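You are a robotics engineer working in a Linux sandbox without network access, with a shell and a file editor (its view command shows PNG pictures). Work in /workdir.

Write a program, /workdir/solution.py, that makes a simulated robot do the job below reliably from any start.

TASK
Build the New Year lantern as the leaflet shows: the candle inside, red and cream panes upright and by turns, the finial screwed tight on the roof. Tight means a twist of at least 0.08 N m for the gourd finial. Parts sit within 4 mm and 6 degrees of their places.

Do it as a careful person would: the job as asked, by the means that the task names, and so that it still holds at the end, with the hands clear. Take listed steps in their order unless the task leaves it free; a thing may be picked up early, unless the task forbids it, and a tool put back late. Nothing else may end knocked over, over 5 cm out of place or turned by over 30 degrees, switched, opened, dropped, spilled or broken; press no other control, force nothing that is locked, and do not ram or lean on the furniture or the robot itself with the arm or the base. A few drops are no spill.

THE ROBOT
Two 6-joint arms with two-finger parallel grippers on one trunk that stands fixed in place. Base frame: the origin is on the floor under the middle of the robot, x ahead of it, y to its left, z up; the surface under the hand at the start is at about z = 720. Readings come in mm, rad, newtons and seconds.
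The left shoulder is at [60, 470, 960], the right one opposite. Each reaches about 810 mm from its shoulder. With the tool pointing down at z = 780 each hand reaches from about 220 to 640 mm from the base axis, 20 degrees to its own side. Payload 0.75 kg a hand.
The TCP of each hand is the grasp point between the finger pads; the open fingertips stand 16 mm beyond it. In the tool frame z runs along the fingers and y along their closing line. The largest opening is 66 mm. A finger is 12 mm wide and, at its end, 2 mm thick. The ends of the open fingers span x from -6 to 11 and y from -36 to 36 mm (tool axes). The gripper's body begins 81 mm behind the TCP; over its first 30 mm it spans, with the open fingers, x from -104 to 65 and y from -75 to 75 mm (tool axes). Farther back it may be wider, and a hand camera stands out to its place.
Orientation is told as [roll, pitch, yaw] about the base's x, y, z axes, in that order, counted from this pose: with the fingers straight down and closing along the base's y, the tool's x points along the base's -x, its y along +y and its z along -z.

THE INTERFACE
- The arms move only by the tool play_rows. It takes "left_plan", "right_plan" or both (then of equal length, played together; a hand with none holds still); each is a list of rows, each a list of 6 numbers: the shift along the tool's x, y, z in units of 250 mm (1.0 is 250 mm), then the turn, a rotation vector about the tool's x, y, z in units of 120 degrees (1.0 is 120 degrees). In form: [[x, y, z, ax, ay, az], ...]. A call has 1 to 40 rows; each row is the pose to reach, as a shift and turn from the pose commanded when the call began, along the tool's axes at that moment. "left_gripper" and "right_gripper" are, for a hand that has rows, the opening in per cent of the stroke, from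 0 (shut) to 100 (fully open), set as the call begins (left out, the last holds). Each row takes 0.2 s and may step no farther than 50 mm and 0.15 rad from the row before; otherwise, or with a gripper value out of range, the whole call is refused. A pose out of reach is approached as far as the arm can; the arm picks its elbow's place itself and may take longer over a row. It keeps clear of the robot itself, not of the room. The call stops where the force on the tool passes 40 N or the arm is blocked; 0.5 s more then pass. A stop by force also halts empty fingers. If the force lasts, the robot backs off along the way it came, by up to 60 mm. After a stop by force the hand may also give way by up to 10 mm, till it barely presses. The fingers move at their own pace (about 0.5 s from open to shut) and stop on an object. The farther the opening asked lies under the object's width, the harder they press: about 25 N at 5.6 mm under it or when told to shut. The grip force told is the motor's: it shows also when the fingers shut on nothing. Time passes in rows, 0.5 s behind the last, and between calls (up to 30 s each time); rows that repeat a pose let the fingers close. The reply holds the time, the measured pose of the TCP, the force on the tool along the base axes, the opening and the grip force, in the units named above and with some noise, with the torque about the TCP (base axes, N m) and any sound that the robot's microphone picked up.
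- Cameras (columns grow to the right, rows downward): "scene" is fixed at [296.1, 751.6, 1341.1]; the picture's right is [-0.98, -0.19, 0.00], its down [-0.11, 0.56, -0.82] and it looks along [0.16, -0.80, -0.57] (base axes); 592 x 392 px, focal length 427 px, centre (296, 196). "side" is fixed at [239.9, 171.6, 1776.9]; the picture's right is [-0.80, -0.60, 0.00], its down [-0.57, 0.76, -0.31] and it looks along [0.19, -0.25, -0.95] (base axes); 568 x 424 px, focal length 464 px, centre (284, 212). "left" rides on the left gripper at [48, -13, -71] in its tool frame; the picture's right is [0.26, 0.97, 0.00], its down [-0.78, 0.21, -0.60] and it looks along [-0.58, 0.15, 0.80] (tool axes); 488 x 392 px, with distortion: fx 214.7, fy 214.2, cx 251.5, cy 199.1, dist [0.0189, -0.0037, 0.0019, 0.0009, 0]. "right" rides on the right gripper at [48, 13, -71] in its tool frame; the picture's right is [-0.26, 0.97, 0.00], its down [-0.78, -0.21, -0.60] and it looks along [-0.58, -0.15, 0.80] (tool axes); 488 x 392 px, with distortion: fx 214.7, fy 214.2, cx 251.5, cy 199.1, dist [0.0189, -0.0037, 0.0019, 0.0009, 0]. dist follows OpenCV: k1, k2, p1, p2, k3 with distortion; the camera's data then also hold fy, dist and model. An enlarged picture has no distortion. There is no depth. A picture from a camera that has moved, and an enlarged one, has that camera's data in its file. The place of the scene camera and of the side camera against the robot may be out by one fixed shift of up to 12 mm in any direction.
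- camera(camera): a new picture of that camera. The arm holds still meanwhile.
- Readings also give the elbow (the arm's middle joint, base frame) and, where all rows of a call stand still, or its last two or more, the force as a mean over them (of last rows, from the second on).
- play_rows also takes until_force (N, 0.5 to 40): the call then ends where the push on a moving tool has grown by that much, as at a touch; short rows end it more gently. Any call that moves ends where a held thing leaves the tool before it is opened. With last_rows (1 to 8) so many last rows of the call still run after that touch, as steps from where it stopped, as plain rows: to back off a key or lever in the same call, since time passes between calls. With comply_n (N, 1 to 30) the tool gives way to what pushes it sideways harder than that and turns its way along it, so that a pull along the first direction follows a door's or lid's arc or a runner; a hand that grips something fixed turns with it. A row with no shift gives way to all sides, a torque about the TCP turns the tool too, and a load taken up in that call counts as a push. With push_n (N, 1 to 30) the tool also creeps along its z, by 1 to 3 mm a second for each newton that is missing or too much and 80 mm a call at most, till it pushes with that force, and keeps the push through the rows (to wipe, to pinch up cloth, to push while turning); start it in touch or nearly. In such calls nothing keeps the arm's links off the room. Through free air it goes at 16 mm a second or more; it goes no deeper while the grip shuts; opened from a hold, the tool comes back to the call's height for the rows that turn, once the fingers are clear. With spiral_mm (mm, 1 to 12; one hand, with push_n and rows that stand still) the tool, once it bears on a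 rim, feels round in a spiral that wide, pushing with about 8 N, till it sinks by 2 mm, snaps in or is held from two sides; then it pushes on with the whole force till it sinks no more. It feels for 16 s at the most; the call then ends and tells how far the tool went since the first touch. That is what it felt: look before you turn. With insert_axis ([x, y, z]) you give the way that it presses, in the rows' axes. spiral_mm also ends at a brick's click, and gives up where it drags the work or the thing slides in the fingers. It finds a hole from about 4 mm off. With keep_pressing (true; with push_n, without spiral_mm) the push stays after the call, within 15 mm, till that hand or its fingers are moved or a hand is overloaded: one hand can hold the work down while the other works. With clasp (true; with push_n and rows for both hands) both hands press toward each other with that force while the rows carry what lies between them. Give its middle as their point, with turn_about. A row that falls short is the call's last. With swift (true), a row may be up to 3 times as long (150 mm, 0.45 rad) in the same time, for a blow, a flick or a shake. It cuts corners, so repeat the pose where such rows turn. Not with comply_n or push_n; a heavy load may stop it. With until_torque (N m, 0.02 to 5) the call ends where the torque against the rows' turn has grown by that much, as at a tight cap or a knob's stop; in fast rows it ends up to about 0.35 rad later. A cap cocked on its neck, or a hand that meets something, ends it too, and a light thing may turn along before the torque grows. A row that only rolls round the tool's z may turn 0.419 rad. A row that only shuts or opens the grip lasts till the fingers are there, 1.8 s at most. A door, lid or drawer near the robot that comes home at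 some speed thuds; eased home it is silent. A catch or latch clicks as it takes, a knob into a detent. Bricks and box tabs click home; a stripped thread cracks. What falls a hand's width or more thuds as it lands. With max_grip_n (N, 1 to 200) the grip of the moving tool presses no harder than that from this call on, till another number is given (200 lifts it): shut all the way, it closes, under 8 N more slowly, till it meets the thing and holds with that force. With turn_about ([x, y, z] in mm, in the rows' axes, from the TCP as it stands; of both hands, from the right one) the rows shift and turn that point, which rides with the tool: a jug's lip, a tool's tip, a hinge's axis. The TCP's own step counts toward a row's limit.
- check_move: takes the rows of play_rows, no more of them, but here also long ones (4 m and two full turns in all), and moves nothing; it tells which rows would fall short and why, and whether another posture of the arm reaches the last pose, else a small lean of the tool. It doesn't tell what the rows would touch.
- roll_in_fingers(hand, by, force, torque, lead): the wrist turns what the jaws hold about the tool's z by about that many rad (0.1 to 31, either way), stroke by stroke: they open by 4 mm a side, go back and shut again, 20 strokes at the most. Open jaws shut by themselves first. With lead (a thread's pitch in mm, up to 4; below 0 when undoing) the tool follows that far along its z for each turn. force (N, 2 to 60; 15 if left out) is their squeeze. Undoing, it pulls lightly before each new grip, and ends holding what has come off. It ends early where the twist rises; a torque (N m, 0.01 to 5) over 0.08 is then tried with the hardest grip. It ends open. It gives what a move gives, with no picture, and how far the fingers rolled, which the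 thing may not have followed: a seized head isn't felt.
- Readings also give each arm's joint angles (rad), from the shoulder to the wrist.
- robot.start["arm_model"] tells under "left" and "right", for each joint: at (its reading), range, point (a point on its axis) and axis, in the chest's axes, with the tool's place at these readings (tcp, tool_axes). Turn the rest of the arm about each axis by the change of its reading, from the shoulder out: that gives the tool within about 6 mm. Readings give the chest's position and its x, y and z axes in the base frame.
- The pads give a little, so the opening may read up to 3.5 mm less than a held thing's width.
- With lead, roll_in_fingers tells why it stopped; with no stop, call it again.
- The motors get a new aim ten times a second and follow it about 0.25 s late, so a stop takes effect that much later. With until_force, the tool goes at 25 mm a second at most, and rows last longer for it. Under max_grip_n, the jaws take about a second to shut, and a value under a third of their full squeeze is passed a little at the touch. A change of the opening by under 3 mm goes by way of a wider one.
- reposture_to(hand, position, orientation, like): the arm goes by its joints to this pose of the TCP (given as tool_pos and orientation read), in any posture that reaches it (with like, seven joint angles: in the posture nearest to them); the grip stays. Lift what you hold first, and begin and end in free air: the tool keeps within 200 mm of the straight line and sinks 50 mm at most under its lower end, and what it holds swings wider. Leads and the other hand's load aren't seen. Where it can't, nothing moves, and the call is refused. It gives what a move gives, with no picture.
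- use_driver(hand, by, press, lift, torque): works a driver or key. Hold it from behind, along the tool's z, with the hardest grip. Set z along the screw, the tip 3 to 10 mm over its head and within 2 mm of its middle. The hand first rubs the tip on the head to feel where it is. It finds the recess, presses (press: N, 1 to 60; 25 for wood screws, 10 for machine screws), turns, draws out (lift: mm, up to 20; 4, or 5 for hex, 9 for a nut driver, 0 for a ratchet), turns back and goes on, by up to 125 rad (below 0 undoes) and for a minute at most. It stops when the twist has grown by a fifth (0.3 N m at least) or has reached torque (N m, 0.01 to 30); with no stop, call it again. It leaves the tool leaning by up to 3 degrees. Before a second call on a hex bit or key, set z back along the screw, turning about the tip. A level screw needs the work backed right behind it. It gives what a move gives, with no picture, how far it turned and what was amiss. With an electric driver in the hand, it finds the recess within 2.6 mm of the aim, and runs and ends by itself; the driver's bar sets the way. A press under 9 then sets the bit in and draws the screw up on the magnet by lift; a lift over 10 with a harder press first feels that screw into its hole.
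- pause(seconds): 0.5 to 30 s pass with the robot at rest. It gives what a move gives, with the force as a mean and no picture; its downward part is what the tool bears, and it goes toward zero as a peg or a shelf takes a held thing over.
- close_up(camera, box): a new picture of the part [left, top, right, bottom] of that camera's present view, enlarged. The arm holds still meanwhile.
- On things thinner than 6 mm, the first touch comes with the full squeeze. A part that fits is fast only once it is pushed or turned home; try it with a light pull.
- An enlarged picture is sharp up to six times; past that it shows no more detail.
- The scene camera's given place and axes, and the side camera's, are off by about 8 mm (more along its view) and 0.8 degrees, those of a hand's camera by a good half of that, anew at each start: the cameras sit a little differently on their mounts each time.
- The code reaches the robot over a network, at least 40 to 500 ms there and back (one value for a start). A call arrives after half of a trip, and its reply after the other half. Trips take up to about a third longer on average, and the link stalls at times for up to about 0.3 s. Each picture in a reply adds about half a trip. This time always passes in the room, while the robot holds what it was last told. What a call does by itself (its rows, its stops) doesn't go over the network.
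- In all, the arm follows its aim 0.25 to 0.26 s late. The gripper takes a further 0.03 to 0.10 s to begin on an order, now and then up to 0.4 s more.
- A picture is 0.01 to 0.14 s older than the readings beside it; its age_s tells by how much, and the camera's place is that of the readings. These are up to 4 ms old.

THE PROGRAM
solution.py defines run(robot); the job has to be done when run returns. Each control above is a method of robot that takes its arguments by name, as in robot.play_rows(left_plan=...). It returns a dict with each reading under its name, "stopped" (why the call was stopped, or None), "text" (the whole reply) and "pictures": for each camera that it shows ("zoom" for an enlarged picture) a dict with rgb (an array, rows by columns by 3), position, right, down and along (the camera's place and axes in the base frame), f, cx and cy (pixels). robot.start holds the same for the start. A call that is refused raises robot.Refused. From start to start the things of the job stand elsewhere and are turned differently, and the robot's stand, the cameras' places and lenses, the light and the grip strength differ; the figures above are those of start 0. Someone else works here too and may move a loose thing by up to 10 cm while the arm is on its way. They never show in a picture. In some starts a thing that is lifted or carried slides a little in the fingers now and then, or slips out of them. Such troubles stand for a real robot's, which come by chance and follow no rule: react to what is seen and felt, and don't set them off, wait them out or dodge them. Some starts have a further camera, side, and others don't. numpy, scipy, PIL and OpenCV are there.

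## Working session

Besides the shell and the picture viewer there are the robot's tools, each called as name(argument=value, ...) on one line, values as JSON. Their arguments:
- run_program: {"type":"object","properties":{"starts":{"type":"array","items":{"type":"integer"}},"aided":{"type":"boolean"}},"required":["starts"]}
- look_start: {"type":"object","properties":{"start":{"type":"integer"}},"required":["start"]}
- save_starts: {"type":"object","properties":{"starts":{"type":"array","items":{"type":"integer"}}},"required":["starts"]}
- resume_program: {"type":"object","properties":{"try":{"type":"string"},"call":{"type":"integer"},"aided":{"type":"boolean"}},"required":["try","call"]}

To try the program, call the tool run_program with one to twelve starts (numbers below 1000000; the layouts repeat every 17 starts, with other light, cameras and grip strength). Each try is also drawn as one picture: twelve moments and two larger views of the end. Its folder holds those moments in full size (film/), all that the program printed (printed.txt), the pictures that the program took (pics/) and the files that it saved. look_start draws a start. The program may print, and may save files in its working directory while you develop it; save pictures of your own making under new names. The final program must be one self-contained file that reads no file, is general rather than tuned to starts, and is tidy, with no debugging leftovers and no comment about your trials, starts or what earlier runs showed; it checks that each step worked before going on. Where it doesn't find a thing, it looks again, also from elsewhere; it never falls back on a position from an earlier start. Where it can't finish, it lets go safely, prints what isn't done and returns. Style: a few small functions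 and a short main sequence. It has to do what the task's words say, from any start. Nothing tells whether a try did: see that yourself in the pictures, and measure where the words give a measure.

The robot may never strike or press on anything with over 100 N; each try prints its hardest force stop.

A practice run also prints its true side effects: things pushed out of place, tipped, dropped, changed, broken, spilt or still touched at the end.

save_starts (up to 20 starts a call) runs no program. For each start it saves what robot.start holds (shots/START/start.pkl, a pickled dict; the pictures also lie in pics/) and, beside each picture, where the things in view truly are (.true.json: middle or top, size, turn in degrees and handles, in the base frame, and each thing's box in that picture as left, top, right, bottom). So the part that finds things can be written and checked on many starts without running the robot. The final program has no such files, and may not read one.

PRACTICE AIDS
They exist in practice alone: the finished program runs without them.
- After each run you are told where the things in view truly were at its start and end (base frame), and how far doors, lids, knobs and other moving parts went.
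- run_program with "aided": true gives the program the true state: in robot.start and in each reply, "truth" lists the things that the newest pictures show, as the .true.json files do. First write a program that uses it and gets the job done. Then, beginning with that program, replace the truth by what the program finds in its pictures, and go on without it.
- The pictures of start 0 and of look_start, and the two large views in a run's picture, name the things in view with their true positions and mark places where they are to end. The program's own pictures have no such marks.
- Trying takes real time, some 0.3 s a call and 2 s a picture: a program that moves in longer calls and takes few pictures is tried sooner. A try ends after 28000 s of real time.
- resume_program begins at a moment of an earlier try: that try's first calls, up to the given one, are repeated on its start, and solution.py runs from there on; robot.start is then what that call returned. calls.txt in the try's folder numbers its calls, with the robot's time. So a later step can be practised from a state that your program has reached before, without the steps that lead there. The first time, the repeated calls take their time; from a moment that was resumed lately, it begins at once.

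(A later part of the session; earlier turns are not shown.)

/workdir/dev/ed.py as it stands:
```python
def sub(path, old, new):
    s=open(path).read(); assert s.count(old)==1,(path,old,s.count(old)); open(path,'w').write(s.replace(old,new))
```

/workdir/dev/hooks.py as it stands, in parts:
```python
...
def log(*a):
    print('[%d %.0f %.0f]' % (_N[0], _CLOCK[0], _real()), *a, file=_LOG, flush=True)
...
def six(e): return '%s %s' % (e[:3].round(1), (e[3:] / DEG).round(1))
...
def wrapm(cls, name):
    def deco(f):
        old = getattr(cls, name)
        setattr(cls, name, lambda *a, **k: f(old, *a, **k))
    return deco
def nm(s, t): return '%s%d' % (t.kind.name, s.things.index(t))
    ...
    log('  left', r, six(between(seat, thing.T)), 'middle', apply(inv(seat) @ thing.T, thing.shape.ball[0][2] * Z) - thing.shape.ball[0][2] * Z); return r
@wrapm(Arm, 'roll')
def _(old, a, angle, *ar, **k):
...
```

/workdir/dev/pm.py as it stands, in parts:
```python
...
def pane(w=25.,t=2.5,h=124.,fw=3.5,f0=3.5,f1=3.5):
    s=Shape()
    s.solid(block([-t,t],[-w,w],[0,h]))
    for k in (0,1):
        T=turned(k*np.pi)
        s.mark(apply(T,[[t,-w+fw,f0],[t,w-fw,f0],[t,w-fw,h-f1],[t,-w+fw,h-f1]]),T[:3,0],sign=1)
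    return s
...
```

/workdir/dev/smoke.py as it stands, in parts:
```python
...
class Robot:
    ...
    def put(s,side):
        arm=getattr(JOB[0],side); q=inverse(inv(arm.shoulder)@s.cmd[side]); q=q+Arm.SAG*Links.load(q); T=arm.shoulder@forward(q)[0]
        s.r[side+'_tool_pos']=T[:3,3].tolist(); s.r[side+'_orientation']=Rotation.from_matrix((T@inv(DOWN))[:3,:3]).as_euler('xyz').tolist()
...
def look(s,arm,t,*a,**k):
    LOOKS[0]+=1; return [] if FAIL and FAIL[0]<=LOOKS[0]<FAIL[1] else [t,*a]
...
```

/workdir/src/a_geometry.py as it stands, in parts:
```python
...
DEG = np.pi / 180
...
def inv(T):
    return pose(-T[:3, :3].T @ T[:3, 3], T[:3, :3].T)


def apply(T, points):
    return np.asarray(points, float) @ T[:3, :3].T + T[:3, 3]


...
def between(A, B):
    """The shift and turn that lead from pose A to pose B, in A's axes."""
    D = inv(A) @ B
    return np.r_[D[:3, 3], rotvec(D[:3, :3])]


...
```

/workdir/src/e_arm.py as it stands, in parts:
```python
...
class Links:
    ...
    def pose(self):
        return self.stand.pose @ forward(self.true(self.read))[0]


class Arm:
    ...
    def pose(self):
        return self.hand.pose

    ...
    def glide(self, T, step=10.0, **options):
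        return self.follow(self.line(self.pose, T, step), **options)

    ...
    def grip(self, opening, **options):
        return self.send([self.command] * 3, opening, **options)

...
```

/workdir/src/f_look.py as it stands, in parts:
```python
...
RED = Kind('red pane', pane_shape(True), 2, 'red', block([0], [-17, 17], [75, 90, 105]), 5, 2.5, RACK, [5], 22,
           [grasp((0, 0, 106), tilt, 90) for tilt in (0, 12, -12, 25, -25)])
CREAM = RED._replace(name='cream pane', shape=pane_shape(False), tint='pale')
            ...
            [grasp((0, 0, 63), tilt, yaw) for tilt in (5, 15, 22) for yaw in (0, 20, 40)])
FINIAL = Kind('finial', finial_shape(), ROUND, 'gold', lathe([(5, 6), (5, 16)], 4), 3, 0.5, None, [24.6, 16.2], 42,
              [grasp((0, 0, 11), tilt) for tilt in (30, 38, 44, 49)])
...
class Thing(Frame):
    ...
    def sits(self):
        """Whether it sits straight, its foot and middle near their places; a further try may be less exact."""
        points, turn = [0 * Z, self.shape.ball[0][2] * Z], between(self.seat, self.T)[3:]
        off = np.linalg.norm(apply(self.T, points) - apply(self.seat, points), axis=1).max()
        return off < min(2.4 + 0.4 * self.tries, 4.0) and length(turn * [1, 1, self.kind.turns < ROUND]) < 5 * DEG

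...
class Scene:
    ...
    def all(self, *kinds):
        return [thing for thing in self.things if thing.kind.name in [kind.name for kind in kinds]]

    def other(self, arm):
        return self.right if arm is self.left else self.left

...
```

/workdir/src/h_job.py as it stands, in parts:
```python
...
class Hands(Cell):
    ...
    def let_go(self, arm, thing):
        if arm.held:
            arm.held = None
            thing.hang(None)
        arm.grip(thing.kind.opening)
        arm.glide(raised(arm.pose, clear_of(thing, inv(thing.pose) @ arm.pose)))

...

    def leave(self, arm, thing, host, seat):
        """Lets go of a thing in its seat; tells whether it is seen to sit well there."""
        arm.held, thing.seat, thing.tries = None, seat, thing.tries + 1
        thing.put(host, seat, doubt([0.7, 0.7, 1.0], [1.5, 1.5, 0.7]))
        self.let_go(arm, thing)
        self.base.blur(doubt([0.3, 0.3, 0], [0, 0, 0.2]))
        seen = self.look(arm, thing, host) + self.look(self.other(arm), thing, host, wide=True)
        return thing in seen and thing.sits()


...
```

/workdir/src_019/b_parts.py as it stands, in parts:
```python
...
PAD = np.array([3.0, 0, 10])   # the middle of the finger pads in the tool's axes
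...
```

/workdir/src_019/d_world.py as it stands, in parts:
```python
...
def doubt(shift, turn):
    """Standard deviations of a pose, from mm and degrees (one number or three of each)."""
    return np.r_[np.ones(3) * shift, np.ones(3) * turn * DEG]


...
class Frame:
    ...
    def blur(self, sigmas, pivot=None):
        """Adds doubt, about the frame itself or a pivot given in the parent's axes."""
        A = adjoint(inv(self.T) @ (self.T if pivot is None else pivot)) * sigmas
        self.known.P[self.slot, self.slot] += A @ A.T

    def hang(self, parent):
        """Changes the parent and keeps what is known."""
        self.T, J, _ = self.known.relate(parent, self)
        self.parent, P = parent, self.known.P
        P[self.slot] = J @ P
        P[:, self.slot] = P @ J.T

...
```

```bash
cd /workdir; for s in 4 7 16 5; do echo "== $s"; grep -h "LEAN\|FAILED" runs/022_start$s/log.txt | sed 's/^\[[^]]*\] LEAN//; s/ w 2[12].[0-9]//g' ; done
```

```text
== 4
 0 cage: foot -0.3 lean -0.4 hand 0.0 w 7.6 true 1 | open: foot -0.6 lean -0.2 hand 0.3 true 1 | later: foot -0.7 lean -0.2 hand 0.4 true 1
 1 cage: foot -0.8 lean -0.2 hand 0.1 w 7.3 true 1 | open: foot -0.9 lean -0.2 hand 0.2 true 1 | later: foot -1.2 lean -0.2 hand 0.6 true 1
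 2 cage: foot -0.9 lean 1.2 hand 3.0 w 6.6 true 1 | open: foot -0.8 lean -0.1 hand 2.9 true 1 | later: foot -0.6 lean -0.2 hand 2.7 true 1
 3 cage: foot -1.1 lean 0.7 hand 1.0 w 7.2 true 0 | open: foot -1.3 lean 4.8 hand 1.3 true 4 | later: foot -1.0 lean 4.7 hand 1.0 true 4
 4 cage: foot -1.3 lean 0.9 hand 2.3 w 6.4 true 0 | open: foot -1.4 lean 1.5 hand 2.7 true 1 | later: foot -1.3 lean 1.5 hand 2.5 true 1
 5 cage: foot -1.3 lean 0.0 hand -0.6 w 6.7 true 0 | open: foot -0.9 lean -1.8 hand -0.7 true 2 | later: foot -0.7 lean -1.9 hand -1.0 true 2
 6 cage: foot -0.7 lean -2.0 hand -2.9 w 7.4 true 2 | open: foot -0.7 lean -2.0 hand -2.8 true 2 | later: foot -0.4 lean -1.9 hand -3.3 true 2
 7 cage: foot -1.0 lean 0.8 hand 1.0 w 7.0 true 0 | open: foot -0.9 lean -2.5 hand 1.3 true 3 | later: foot -0.8 lean -2.8 hand 1.2 true 3
 8 cage: foot -0.9 lean 1.2 hand 1.8 w 7.8 true 1 | open: foot -0.9 lean 1.2 hand 1.6 true 1 | later: foot -0.6 lean 1.2 hand 1.3 true 1
 0 cage: foot -0.5 lean 0.4 hand -0.2 w 7.6 true 0 | open: foot -0.4 lean 0.4 hand -0.1 true 0 | later: foot -0.5 lean 0.3 hand 0.0 true 0
 1 cage: foot -0.6 lean -0.3 hand -1.7 w 7.3 true 1 | open: foot -0.6 lean -0.3 hand -1.5 true 1 | later: foot -0.6 lean -0.3 hand -1.5 true 1
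 2 cage: foot -0.6 lean 0.8 hand 2.1 w 6.6 true 0 | open: foot -0.3 lean -2.5 hand 2.0 true 3 | later: foot -0.2 lean -2.6 hand 1.9 true 3
 3 cage: foot -0.5 lean -2.1 hand 1.0 w 7.2 true 0 | open: foot -0.1 lean -3.2 hand 0.4 true 3 | later: foot 0.1 lean -3.3 hand 0.2 true 3
 4 cage: foot 0.0 lean -2.8 hand -0.7 w 6.4 true 0 | open: foot 0.8 lean -2.6 hand -1.5 true 0 | later: foot 0.8 lean -2.7 hand -1.4 true 0
 5 cage: foot 0.8 lean -2.2 hand 1.8 w 6.7 true 1 | open: foot 1.0 lean -2.4 hand 1.7 true 2 | later: foot 0.9 lean -2.4 hand 1.9 true 2
 6 cage: foot 0.6 lean -2.4 hand 0.8 w 7.4 true 0 | open: foot -0.4 lean 2.5 hand 1.7 true 2 | later: foot -0.6 lean 2.6 hand 1.9 true 2
 7 cage: foot -0.8 lean 0.5 hand 1.9 w 7.0 true 0 | open: foot -0.6 lean -2.3 hand 1.7 true 3 | later: foot -0.1 lean -2.5 hand 1.2 true 3
 8 cage: foot 0.4 lean -2.2 hand 2.2 w 8.0 true 1 | open: foot 0.8 lean -2.5 hand 1.9 true 2 | later: foot 0.9 lean -2.5 hand 1.8 true 2
== 7
 0 cage: foot 0.8 lean -0.8 hand 0.4 w 8.0 true 1 | open: foot -0.2 lean 1.0 hand 1.0 true 1 | later: foot -0.6 lean 1.1 hand 1.4 true 1
 1 cage: foot -0.6 lean -0.3 hand -1.9 w 8.0 true 1 | open: foot -0.7 lean 1.2 hand -1.5 true 1 | later: foot -0.7 lean 1.3 hand -1.5 true 1
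 2 cage: foot -0.6 lean 0.5 hand 1.2 w 7.8 true 0 | open: foot -0.4 lean -2.2 hand 0.3 true 2 | later: foot -0.6 lean -2.3 hand 0.6 true 2
 3 cage: foot -0.7 lean -2.3 hand 2.6 w 7.8 true 0 | open: foot -0.6 lean 0.8 hand 2.0 true 1 | later: foot -0.7 lean 0.7 hand 2.1 true 1
 4 cage: foot -0.5 lean 0.1 hand -1.0 w 7.3 true 0 | open: foot -0.7 lean 2.8 hand -0.3 true 3 | later: foot -0.8 lean 2.8 hand -0.2 true 3
 5 cage: foot -0.8 lean -0.0 hand 0.3 w 6.7 true 0 | open: foot -0.8 lean 0.1 hand 1.1 true 0 | later: foot -0.7 lean 0.2 hand 0.9 true 0
 6 cage: foot -0.6 lean -0.4 hand -2.0 w 7.6 true 1 | open: foot -0.7 lean 1.3 hand -1.6 true 1 | later: foot -0.8 lean 1.3 hand -1.5 true 1
 7 cage: foot -0.7 lean -0.3 hand -1.5 w 7.1 true 0 | open: foot -0.4 lean -2.7 hand -2.4 true 3 | later: foot 0.0 lean -2.9 hand -2.8 true 3
 8 cage: foot 0.3 lean -1.6 hand -2.5 w 6.3 true 1 | open: foot 0.4 lean -4.5 hand -3.2 true 4 | later: foot 0.2 lean -4.7 hand -3.1 true 4
 0 cage: foot -0.2 lean 0.6 hand 0.9 w 8.0 true 1 | open: foot -0.1 lean -3.7 hand 0.7 true 4 | later: foot 0.1 lean -3.8 hand 0.5 true 4
 1 cage: foot 0.2 lean -3.9 hand -0.8 w 8.0 true 1 | open: foot -0.6 lean 2.8 hand 0.1 true 3 | later: foot -0.8 lean 3.0 hand 0.4 true 3
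 2 cage: foot -0.7 lean -0.0 hand -0.1 w 7.8 true 0 | open: foot -0.7 lean -0.0 hand 0.0 true 0 | later: foot -0.7 lean -0.0 hand 0.1 true 0
 3 cage: foot -0.6 lean -0.4 hand -2.0 w 7.6 true 1 | open: foot -0.7 lean 1.2 hand -1.9 true 1 | later: foot -0.8 lean 1.2 hand -1.7 true 1
 4 cage: foot -0.8 lean 1.1 hand 3.0 w 6.9 true 1 | open: foot -0.7 lean 1.4 hand 3.0 true 1 | later: foot -0.8 lean 1.4 hand 3.0 true 1
 5 cage: foot -0.7 lean -1.5 hand -2.2 w 7.8 true 2 | open: foot -0.5 lean -1.7 hand -2.3 true 2 | later: foot -0.4 lean -1.8 hand -2.4 true 2
 6 cage: foot -0.9 lean -1.1 hand 1.9 w 7.6 true 1 | open: foot -0.8 lean 2.6 hand 2.0 true 2 | later: foot -0.8 lean 2.5 hand 2.0 true 2
 7 cage: foot -0.8 lean -0.5 hand -0.2 w 7.3 true 1 | open: foot -0.7 lean -0.6 hand -0.1 true 1 | later: foot -0.8 lean -0.7 hand 0.1 true 1
 8 cage: foot -0.8 lean 1.1 hand 2.8 w 6.5 true 1 | open: foot -0.9 lean 3.2 hand 3.0 true 3 | later: foot -1.0 lean 3.2 hand 3.1 true 3
== 16
 0 cage: foot -0.9 lean 0.5 hand 0.3 w 7.7 true 0 | open: foot -1.0 lean 0.4 hand 0.4 true 0 | later: foot -1.0 lean 0.4 hand 0.4 true 0
 1 cage: foot -1.1 lean 0.5 hand 0.7 w 7.3 true 0 | open: foot -1.1 lean 0.5 hand 0.4 true 0 | later: foot -1.3 lean 0.5 hand 0.7 true 0
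 2 cage: foot -1.1 lean -0.6 hand -1.8 w 6.6 true 1 | open: foot -1.0 lean 0.5 hand -1.2 true 0 | later: foot -1.2 lean 0.5 hand -1.0 true 0
 3 cage: foot -1.1 lean 0.5 hand 0.4 w 7.3 true 0 | open: foot -1.0 lean 0.5 hand 0.6 true 0 | later: foot -0.9 lean 0.5 hand 0.6 true 0
 4 cage: foot -1.1 lean 1.0 hand 1.2 w 6.4 true 0 | open: foot -0.9 lean -2.7 hand 1.1 true 3 | later: foot -0.6 lean -2.9 hand 0.8 true 3
 5 cage: foot -0.9 lean 0.1 hand -0.5 w 6.6 true 0 | open: foot -1.0 lean -0.2 hand -0.4 true 1 | later: foot -0.8 lean -0.2 hand -0.6 true 1
 6 cage: foot -0.9 lean 1.7 hand 4.1 w 7.5 true 1 | open: foot -0.9 lean 2.0 hand 4.3 true 2 | later: foot -0.8 lean 2.0 hand 4.2 true 2
 7 cage: foot -1.1 lean 2.1 hand 3.2 w 7.0 true 2 | open: foot -1.1 lean 2.2 hand 3.2 true 2 | later: foot -0.9 lean 2.1 hand 3.1 true 2
 8 cage: foot -1.1 lean 2.2 hand 3.1 w 7.9 true 2 | open: foot -0.9 lean 2.2 hand 3.3 true 2 | later: foot -0.5 lean 2.2 hand 2.7 true 2
 0 cage: foot -0.3 lean 0.4 hand 0.0 w 7.7 true 0 | open: foot -0.3 lean 0.4 hand 0.0 true 0 | later: foot -0.3 lean 0.4 hand 0.0 true 0
 1 cage: foot -0.4 lean -0.5 hand -2.2 w 7.3 true 1 | open: foot -0.3 lean 0.6 hand -2.1 true 0 | later: foot -0.2 lean 0.6 hand -2.3 true 0
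 2 cage: foot -0.4 lean 0.7 hand 2.0 w 6.6 true 0 | open: foot -0.4 lean 0.5 hand 2.2 true 0 | later: foot -0.6 lean 0.4 hand 2.4 true 0
 3 cage: foot -0.4 lean 1.0 hand 2.8 w 7.3 true 1 | open: foot -0.5 lean 2.0 hand 2.9 true 2 | later: foot -0.5 lean 2.0 hand 2.9 true 2
 4 cage: foot -0.6 lean -1.5 hand -2.5 w 6.4 true 2 | open: foot -0.5 lean -1.7 hand -2.6 true 2 | later: foot -0.5 lean -1.7 hand -2.7 true 2
 5 cage: foot -0.6 lean 1.2 hand 3.1 w 6.6 true 1 | open: foot -0.6 lean 2.1 hand 3.2 true 2 | later: foot -0.7 lean 2.1 hand 3.3 true 2
 6 cage: foot -0.8 lean 0.5 hand 2.2 w 7.5 true 0 | open: foot -0.7 lean 1.4 hand 2.1 true 1 | later: foot -0.5 lean 1.4 hand 1.9 true 1
 7 cage: foot -0.6 lean 0.5 hand -0.1 w 6.8 true 0 | open: foot -0.6 lean 1.2 hand -0.2 true 1 | later: foot -0.6 lean 1.2 hand -0.3 true 1
 8 cage: foot -0.6 lean 0.4 hand 0.6 w 7.7 true 0 | open: foot -0.8 lean 3.0 hand 0.7 true 3 | later: foot -0.8 lean 3.1 hand 0.8 true 3
== 5
 0 cage: foot 0.4 lean -2.4 hand -0.9 w 7.8 true 0 | open: foot -0.5 lean 0.1 hand -0.7 true 0 | later: foot -1.0 lean 0.2 hand -0.1 true 0
 1 cage: foot -0.8 lean 0.7 hand 2.6 w 7.2 true 0 | open: foot -0.7 lean 0.4 hand 2.2 true 0 | later: foot -0.7 lean 0.4 hand 2.1 true 0
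 2 cage: foot -0.8 lean -0.1 hand -0.9 w 6.8 true 0 | open: foot -0.6 lean -1.3 hand -1.7 true 2 | later: foot -0.7 lean -1.4 hand -1.7 true 2
 3 cage: foot -0.7 lean 0.0 hand 1.3 w 7.2 true 0 | open: foot -0.8 lean 2.7 hand 2.1 true 2 | later: foot -0.5 lean 2.7 hand 1.7 true 2
 4 cage: foot -0.8 lean 0.3 hand 1.4 w 6.5 true 0 | open: foot -1.0 lean 3.9 hand 2.4 true 4 | later: foot -0.8 lean 3.9 hand 2.1 true 4
 5 cage: foot -0.9 lean 0.4 hand -0.3 w 7.2 true 0 | open: foot -1.1 lean 4.0 hand -0.7 true 4 | later: foot -1.4 lean 3.9 hand -0.2 true 4
 6 cage: foot -1.0 lean -1.4 hand -2.7 w 6.5 true 2 | open: foot -0.8 lean -1.5 hand -2.7 true 2 | later: foot -0.5 lean -1.6 hand -3.1 true 2
 7 cage: foot -0.7 lean -0.8 hand -2.2 w 7.0 true 1 | open: foot -0.8 lean -0.8 hand -1.5 true 1 | later: foot -0.5 lean -0.9 hand -1.9 true 1
 8 cage: foot -0.8 lean -1.5 hand -2.3 w 6.2 true 2 | open: foot -0.8 lean -1.5 hand -1.7 true 2 | later: foot -0.5 lean -1.6 hand -2.0 true 2
 0 cage: foot -0.4 lean -0.2 hand 0.5 w 7.5 true 1 | open: foot -0.4 lean -0.3 hand 1.1 true 1 | later: foot -0.4 lean -0.2 hand 1.2 true 1
 1 cage: foot -0.4 lean -0.4 hand -1.8 w 7.2 true 1 | open: foot -0.5 lean 0.6 hand -1.8 true 0 | later: foot -0.5 lean 0.5 hand -1.7 true 0
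 2 cage: foot -0.5 lean 0.6 hand 1.7 w 6.5 true 0 | open: foot -0.5 lean 2.1 hand 2.1 true 2 | later: foot -0.2 lean 2.1 hand 1.8 true 2
 3 cage: foot -0.4 lean 1.1 hand 1.6 w 7.2 true 1 | open: foot -0.6 lean 1.1 hand 1.7 true 1 | later: foot -0.7 lean 1.1 hand 1.8 true 1
 4 cage: foot -0.6 lean 1.2 hand 1.9 w 6.5 true 1 | open: foot -0.7 lean 1.2 hand 1.5 true 1 | later: foot -0.6 lean 1.1 hand 1.5 true 1
 5 cage: foot -0.7 lean -1.4 hand -1.9 w 6.8 true 2 | open: foot -0.5 lean -1.7 hand -2.2 true 2 | later: foot -0.5 lean -1.7 hand -2.1 true 2
 6 cage: foot -0.6 lean -0.5 hand -2.1 w 7.5 true 1 | open: foot -0.4 lean -1.8 hand -2.5 true 2 | later: foot -0.3 lean -1.9 hand -2.5 true 2
 7 cage: foot -0.6 lean -1.7 hand 1.6 w 7.0 true 0 | open: foot -0.6 lean 2.9 hand 1.4 true 2 | later: foot -0.7 lean 2.9 hand 1.5 true 2
 8 cage: foot -0.8 lean 1.0 hand 3.1 w 7.8 true 0 | open: foot -0.4 lean -1.5 hand 3.3 true 2 | later: foot -0.1 lean -1.5 hand 3.0 true 2
```

```bash
cd /workdir && for s in 0 5 6 7 10 13; do echo "== $s"; sed -n '/STEP fetch_finial/,$p' runs/021_start$s/log.txt | grep -v "move [lr]\|STATE\|guesses" | grep "TAKE\|plan\|grip\|lifted\|SLIP\|FIND\|FAIL\|confirm\|steered\|STOP" | cut -c1-210; done
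```

```text
== 0
[240 710 885]   confirm finial [665. 115. 723.] True 0.63 [666.37 114.3  721.5 ]
[241 716 893] TAKE finial16 at [666.37 114.3  721.5 ] cost 4.53
[241 716 893]   plan l tilt 44 z 11 q [-0.53  1.33  0.75  0.01  0.29 -0.02] goal [458.94 -73.83 720.  ] [-0.84  1.27  0.88 -0.89  0.42  1.19]
[245 729 905]   steered True
[246 731 907]   grip l 0 width 24.1 force 24.8 moved [-0.4  0.5 -0.1] [-0.1 -0.   0.3]
[248 735 913]   lifted finial16 True pad in thing [-0.16  0.16 11.32] lean 0.9
[252 746 928]   grip l 42 width 42.2 force 0.1 moved [ 0.5  0.5 -0. ] [-0.2  0.2  0.2]
== 5
[249 776 947]   confirm finial [737.5 292.5 723. ] True 0.59 [758.3  294.39 720.95]
[250 783 953] TAKE finial16 at [758.3  294.39 720.95] cost 6.43
[250 783 953]   plan l tilt 46 z 31 q [-0.24  1.36  0.64 -0.06  0.34  0.07] goal [459.84 -72.79 720.  ] [-0.84  1.22  0.93 -0.97  0.41  1.26]
[254 796 967]   steered True
[255 799 970]   grip l 0 width 13.8 force 32.9 moved [-0.6  0.4 -0.4] [-0.   0.1  0.2]
[257 803 977]   lifted finial16 True pad in thing [ 0.05  0.   30.34] lean 0.4
[261 816 994]   grip l 42 width 41.8 force 0.2 moved [0.  0.2 0.1] [ 0.  -0.1 -0. ]
== 6
[243 739 902]   confirm finial [670.   62.5 723. ] True 0.64 [668.85  62.76 722.47]
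[244 745 908] TAKE finial16 at [668.85  62.76 722.47] cost 6.62
[244 745 908]   plan l tilt 49 z 31 q [-0.61  1.4   0.58  0.21  0.32 -0.25] goal [456.85 -95.5  720.  ] [-0.86  1.27  0.86 -1.03  0.39  1.3 ]
[248 758 920]   steered True
[249 760 922]   grip l 0 width 13.9 force 20.9 moved [-0.3  0.1 -0.1] [-0.  -0.   0.1]
[251 764 928]   lifted finial16 True pad in thing [-0.24  0.07 30.91] lean 1.7
[255 776 946]   grip l 42 width 42.0 force 0.0 moved [-0.7 -0.5 -0. ] [ 0.1 -0.3  0.1]
== 7
[241 734 934]   confirm finial [677.5 220.  723. ] True 0.63 [676.62 219.92 723.31]
[242 740 941] TAKE finial16 at [676.62 219.92 723.31] cost 2.71
[242 740 941]   plan l tilt 38 z 11 q [-0.47  1.26  0.84  0.61  0.52 -0.93] goal [459.32 -74.   720.  ] [-0.86  1.31  0.76 -0.56  0.53  0.86]
[246 754 955]   steered True
[247 756 958]   grip l 0 width 24.1 force 23.8 moved [-0.5  0.3  0. ] [-0.  -0.3  0.1]
[249 760 964]   lifted finial16 True pad in thing [-0.15  0.04 11.3 ] lean 0.8
[253 773 981]   grip l 42 width 42.2 force 0.0 moved [0.1 0.5 0. ] [-0.1  0.1  0.4]
== 10
[248 730 901]   confirm finial [680.  192.5 723. ] True 0.62 [680.57 192.43 722.48]
[249 737 907] TAKE finial16 at [680.57 192.43 722.48] cost 1.97
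[249 737 907]   plan l tilt 38 z 11 q [-0.4   1.28  0.8  -0.19  0.41  0.28] goal [455.29 -69.01 720.  ] [-0.86  1.28  0.81 -0.58  0.51  0.89]
[255 752 923]   steered True
[256 754 925]   grip l 0 width 24.0 force 24.1 moved [-0.4 -0.  -0.2] [ 0.1 -0.   0.2]
[258 758 932]   lifted finial16 True pad in thing [ 0.3  -0.21 10.46] lean 0.6
[262 768 947]   grip l 42 width 42.0 force 0.0 moved [ 0.1  0.  -0.1] [0.  0.1 0.1]
== 13
[252 762 996]   confirm finial [672.5  75.  723. ] True 0.66 [673.05  74.7  721.47]
[253 769 1003] TAKE finial16 at [673.05  74.7  721.47] cost 6.72
[253 769 1003]   plan l tilt 49 z 31 q [-0.59  1.38  0.62  0.17  0.29 -0.2 ] goal [458.87 -76.98 720.  ] [-0.83  1.23  0.95 -1.15  0.38  1.45]
[259 784 1021]   steered True
[260 786 1023]   grip l 0 width 13.9 force 19.8 moved [-1.1 -0.4 -0.3] [ 0.  -0.1  0. ]
[262 790 1030]   lifted finial16 True pad in thing [ 0.52 -0.26 32.18] lean 1.2
[266 802 1047]   grip l 42 width 41.9 force 0.1 moved [ 1.3 -0.3 -0. ] [-0.   0.3  0.1]
```

```bash
cd /workdir && python3 - <<'E'
exec(open('dev/ed.py').read())
sub('src/h_job.py','''    def leave(self, arm, thing, host, seat):
        """Lets go of a thing in its seat; tells whether it is seen to sit well there."""
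        arm.held, thing.seat, thing.tries = None, seat, thing.tries + 1
        thing.put(host, seat, doubt([0.7, 0.7, 1.0], [1.5, 1.5, 0.7]))
        self.let_go(arm, thing)
        self.base.blur(doubt([0.3, 0.3, 0], [0, 0, 0.2]))
        seen = self.look(arm, thing, host) + self.look(self.other(arm), thing, host, wide=True)
        return thing in seen and thing.sits()
''','''    def inspect(self, arm, thing, host):
        """Whether either camera finds a thing in its seat."""
        thing.put(host, thing.seat, doubt([0.7, 0.7, 1.0], [1.5, 1.5, 0.7]))
        self.base.blur(doubt([0.3, 0.3, 0], [0, 0, 0.2]))
        return thing in self.look(arm, thing, host) + self.look(self.other(arm), thing, host, wide=True)

    def straighten(self, arm, pane, G):
        """Opens the fingers from grasp G on a pane in its slot and, while it leans, nudges it upright with one."""
        arm.grip(7.5)
        arm.grip(pane.kind.opening)
        for _ in range(4):
            seen = self.inspect(arm, pane, self.base)
            foot, slant = between(pane.seat, pane.T)[[0, 4]]
            if not seen or abs(slant) < 1.3 * DEG:
                return
            for shift in -np.sign(slant) * (arm.width / 2 - 2.5), 0:
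                arm.glide(self.base.pose @ pane.seat @ pose((foot + shift) * X) @ G, 3)

    def leave(self, arm, thing, host, seat):
        """Lets go of a thing in its seat; tells whether it is seen to sit well there."""
        arm.held, thing.seat, thing.tries, G = None, seat, thing.tries + 1, inv(thing.T)
        thing.hang(host)
        if thing in self.all(RED, CREAM):
            self.straighten(arm, thing, G)
        self.let_go(arm, thing)
        return self.inspect(arm, thing, host) and thing.sits()
''')
sub('src/f_look.py','[24.6, 16.2]','[24.6, 15]')
sub('dev/hooks.py',"@wrapm(Arm, 'roll')","""@wrapm(Hands, 'inspect')
def _(old, s, arm, thing, host):
    r = old(s, arm, thing, host); log('  inspect', nm(s, thing), r, six(between(thing.seat, thing.T)), 'hand', apply(inv(host.pose @ thing.seat) @ arm.pose, PAD)); return r
@wrapm(Arm, 'roll')""")
E
python3 dev/build.py dev/hooks.py dev/x_main.py && cat dev/x_main.py && for n in 4 0; do python3 dev/smoke.py $n; done; grep -c inspect tmp/t/log.txt
```

```text
_run, _Job = run, Job
def run(robot):
    spy = Spy(robot); st = dict(robot.start); st['pictures'] = {k: dict(v, rgb=v['rgb'][:8, :8]) for k, v in st['pictures'].items()}; _START[0] = st
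    _run(spy)
The lantern is built.
{'repo': 3, 'rows': 269, 'cam': 10} [197]
The lantern is built.
{'repo': 3, 'rows': 269, 'cam': 10} [197]
21
```

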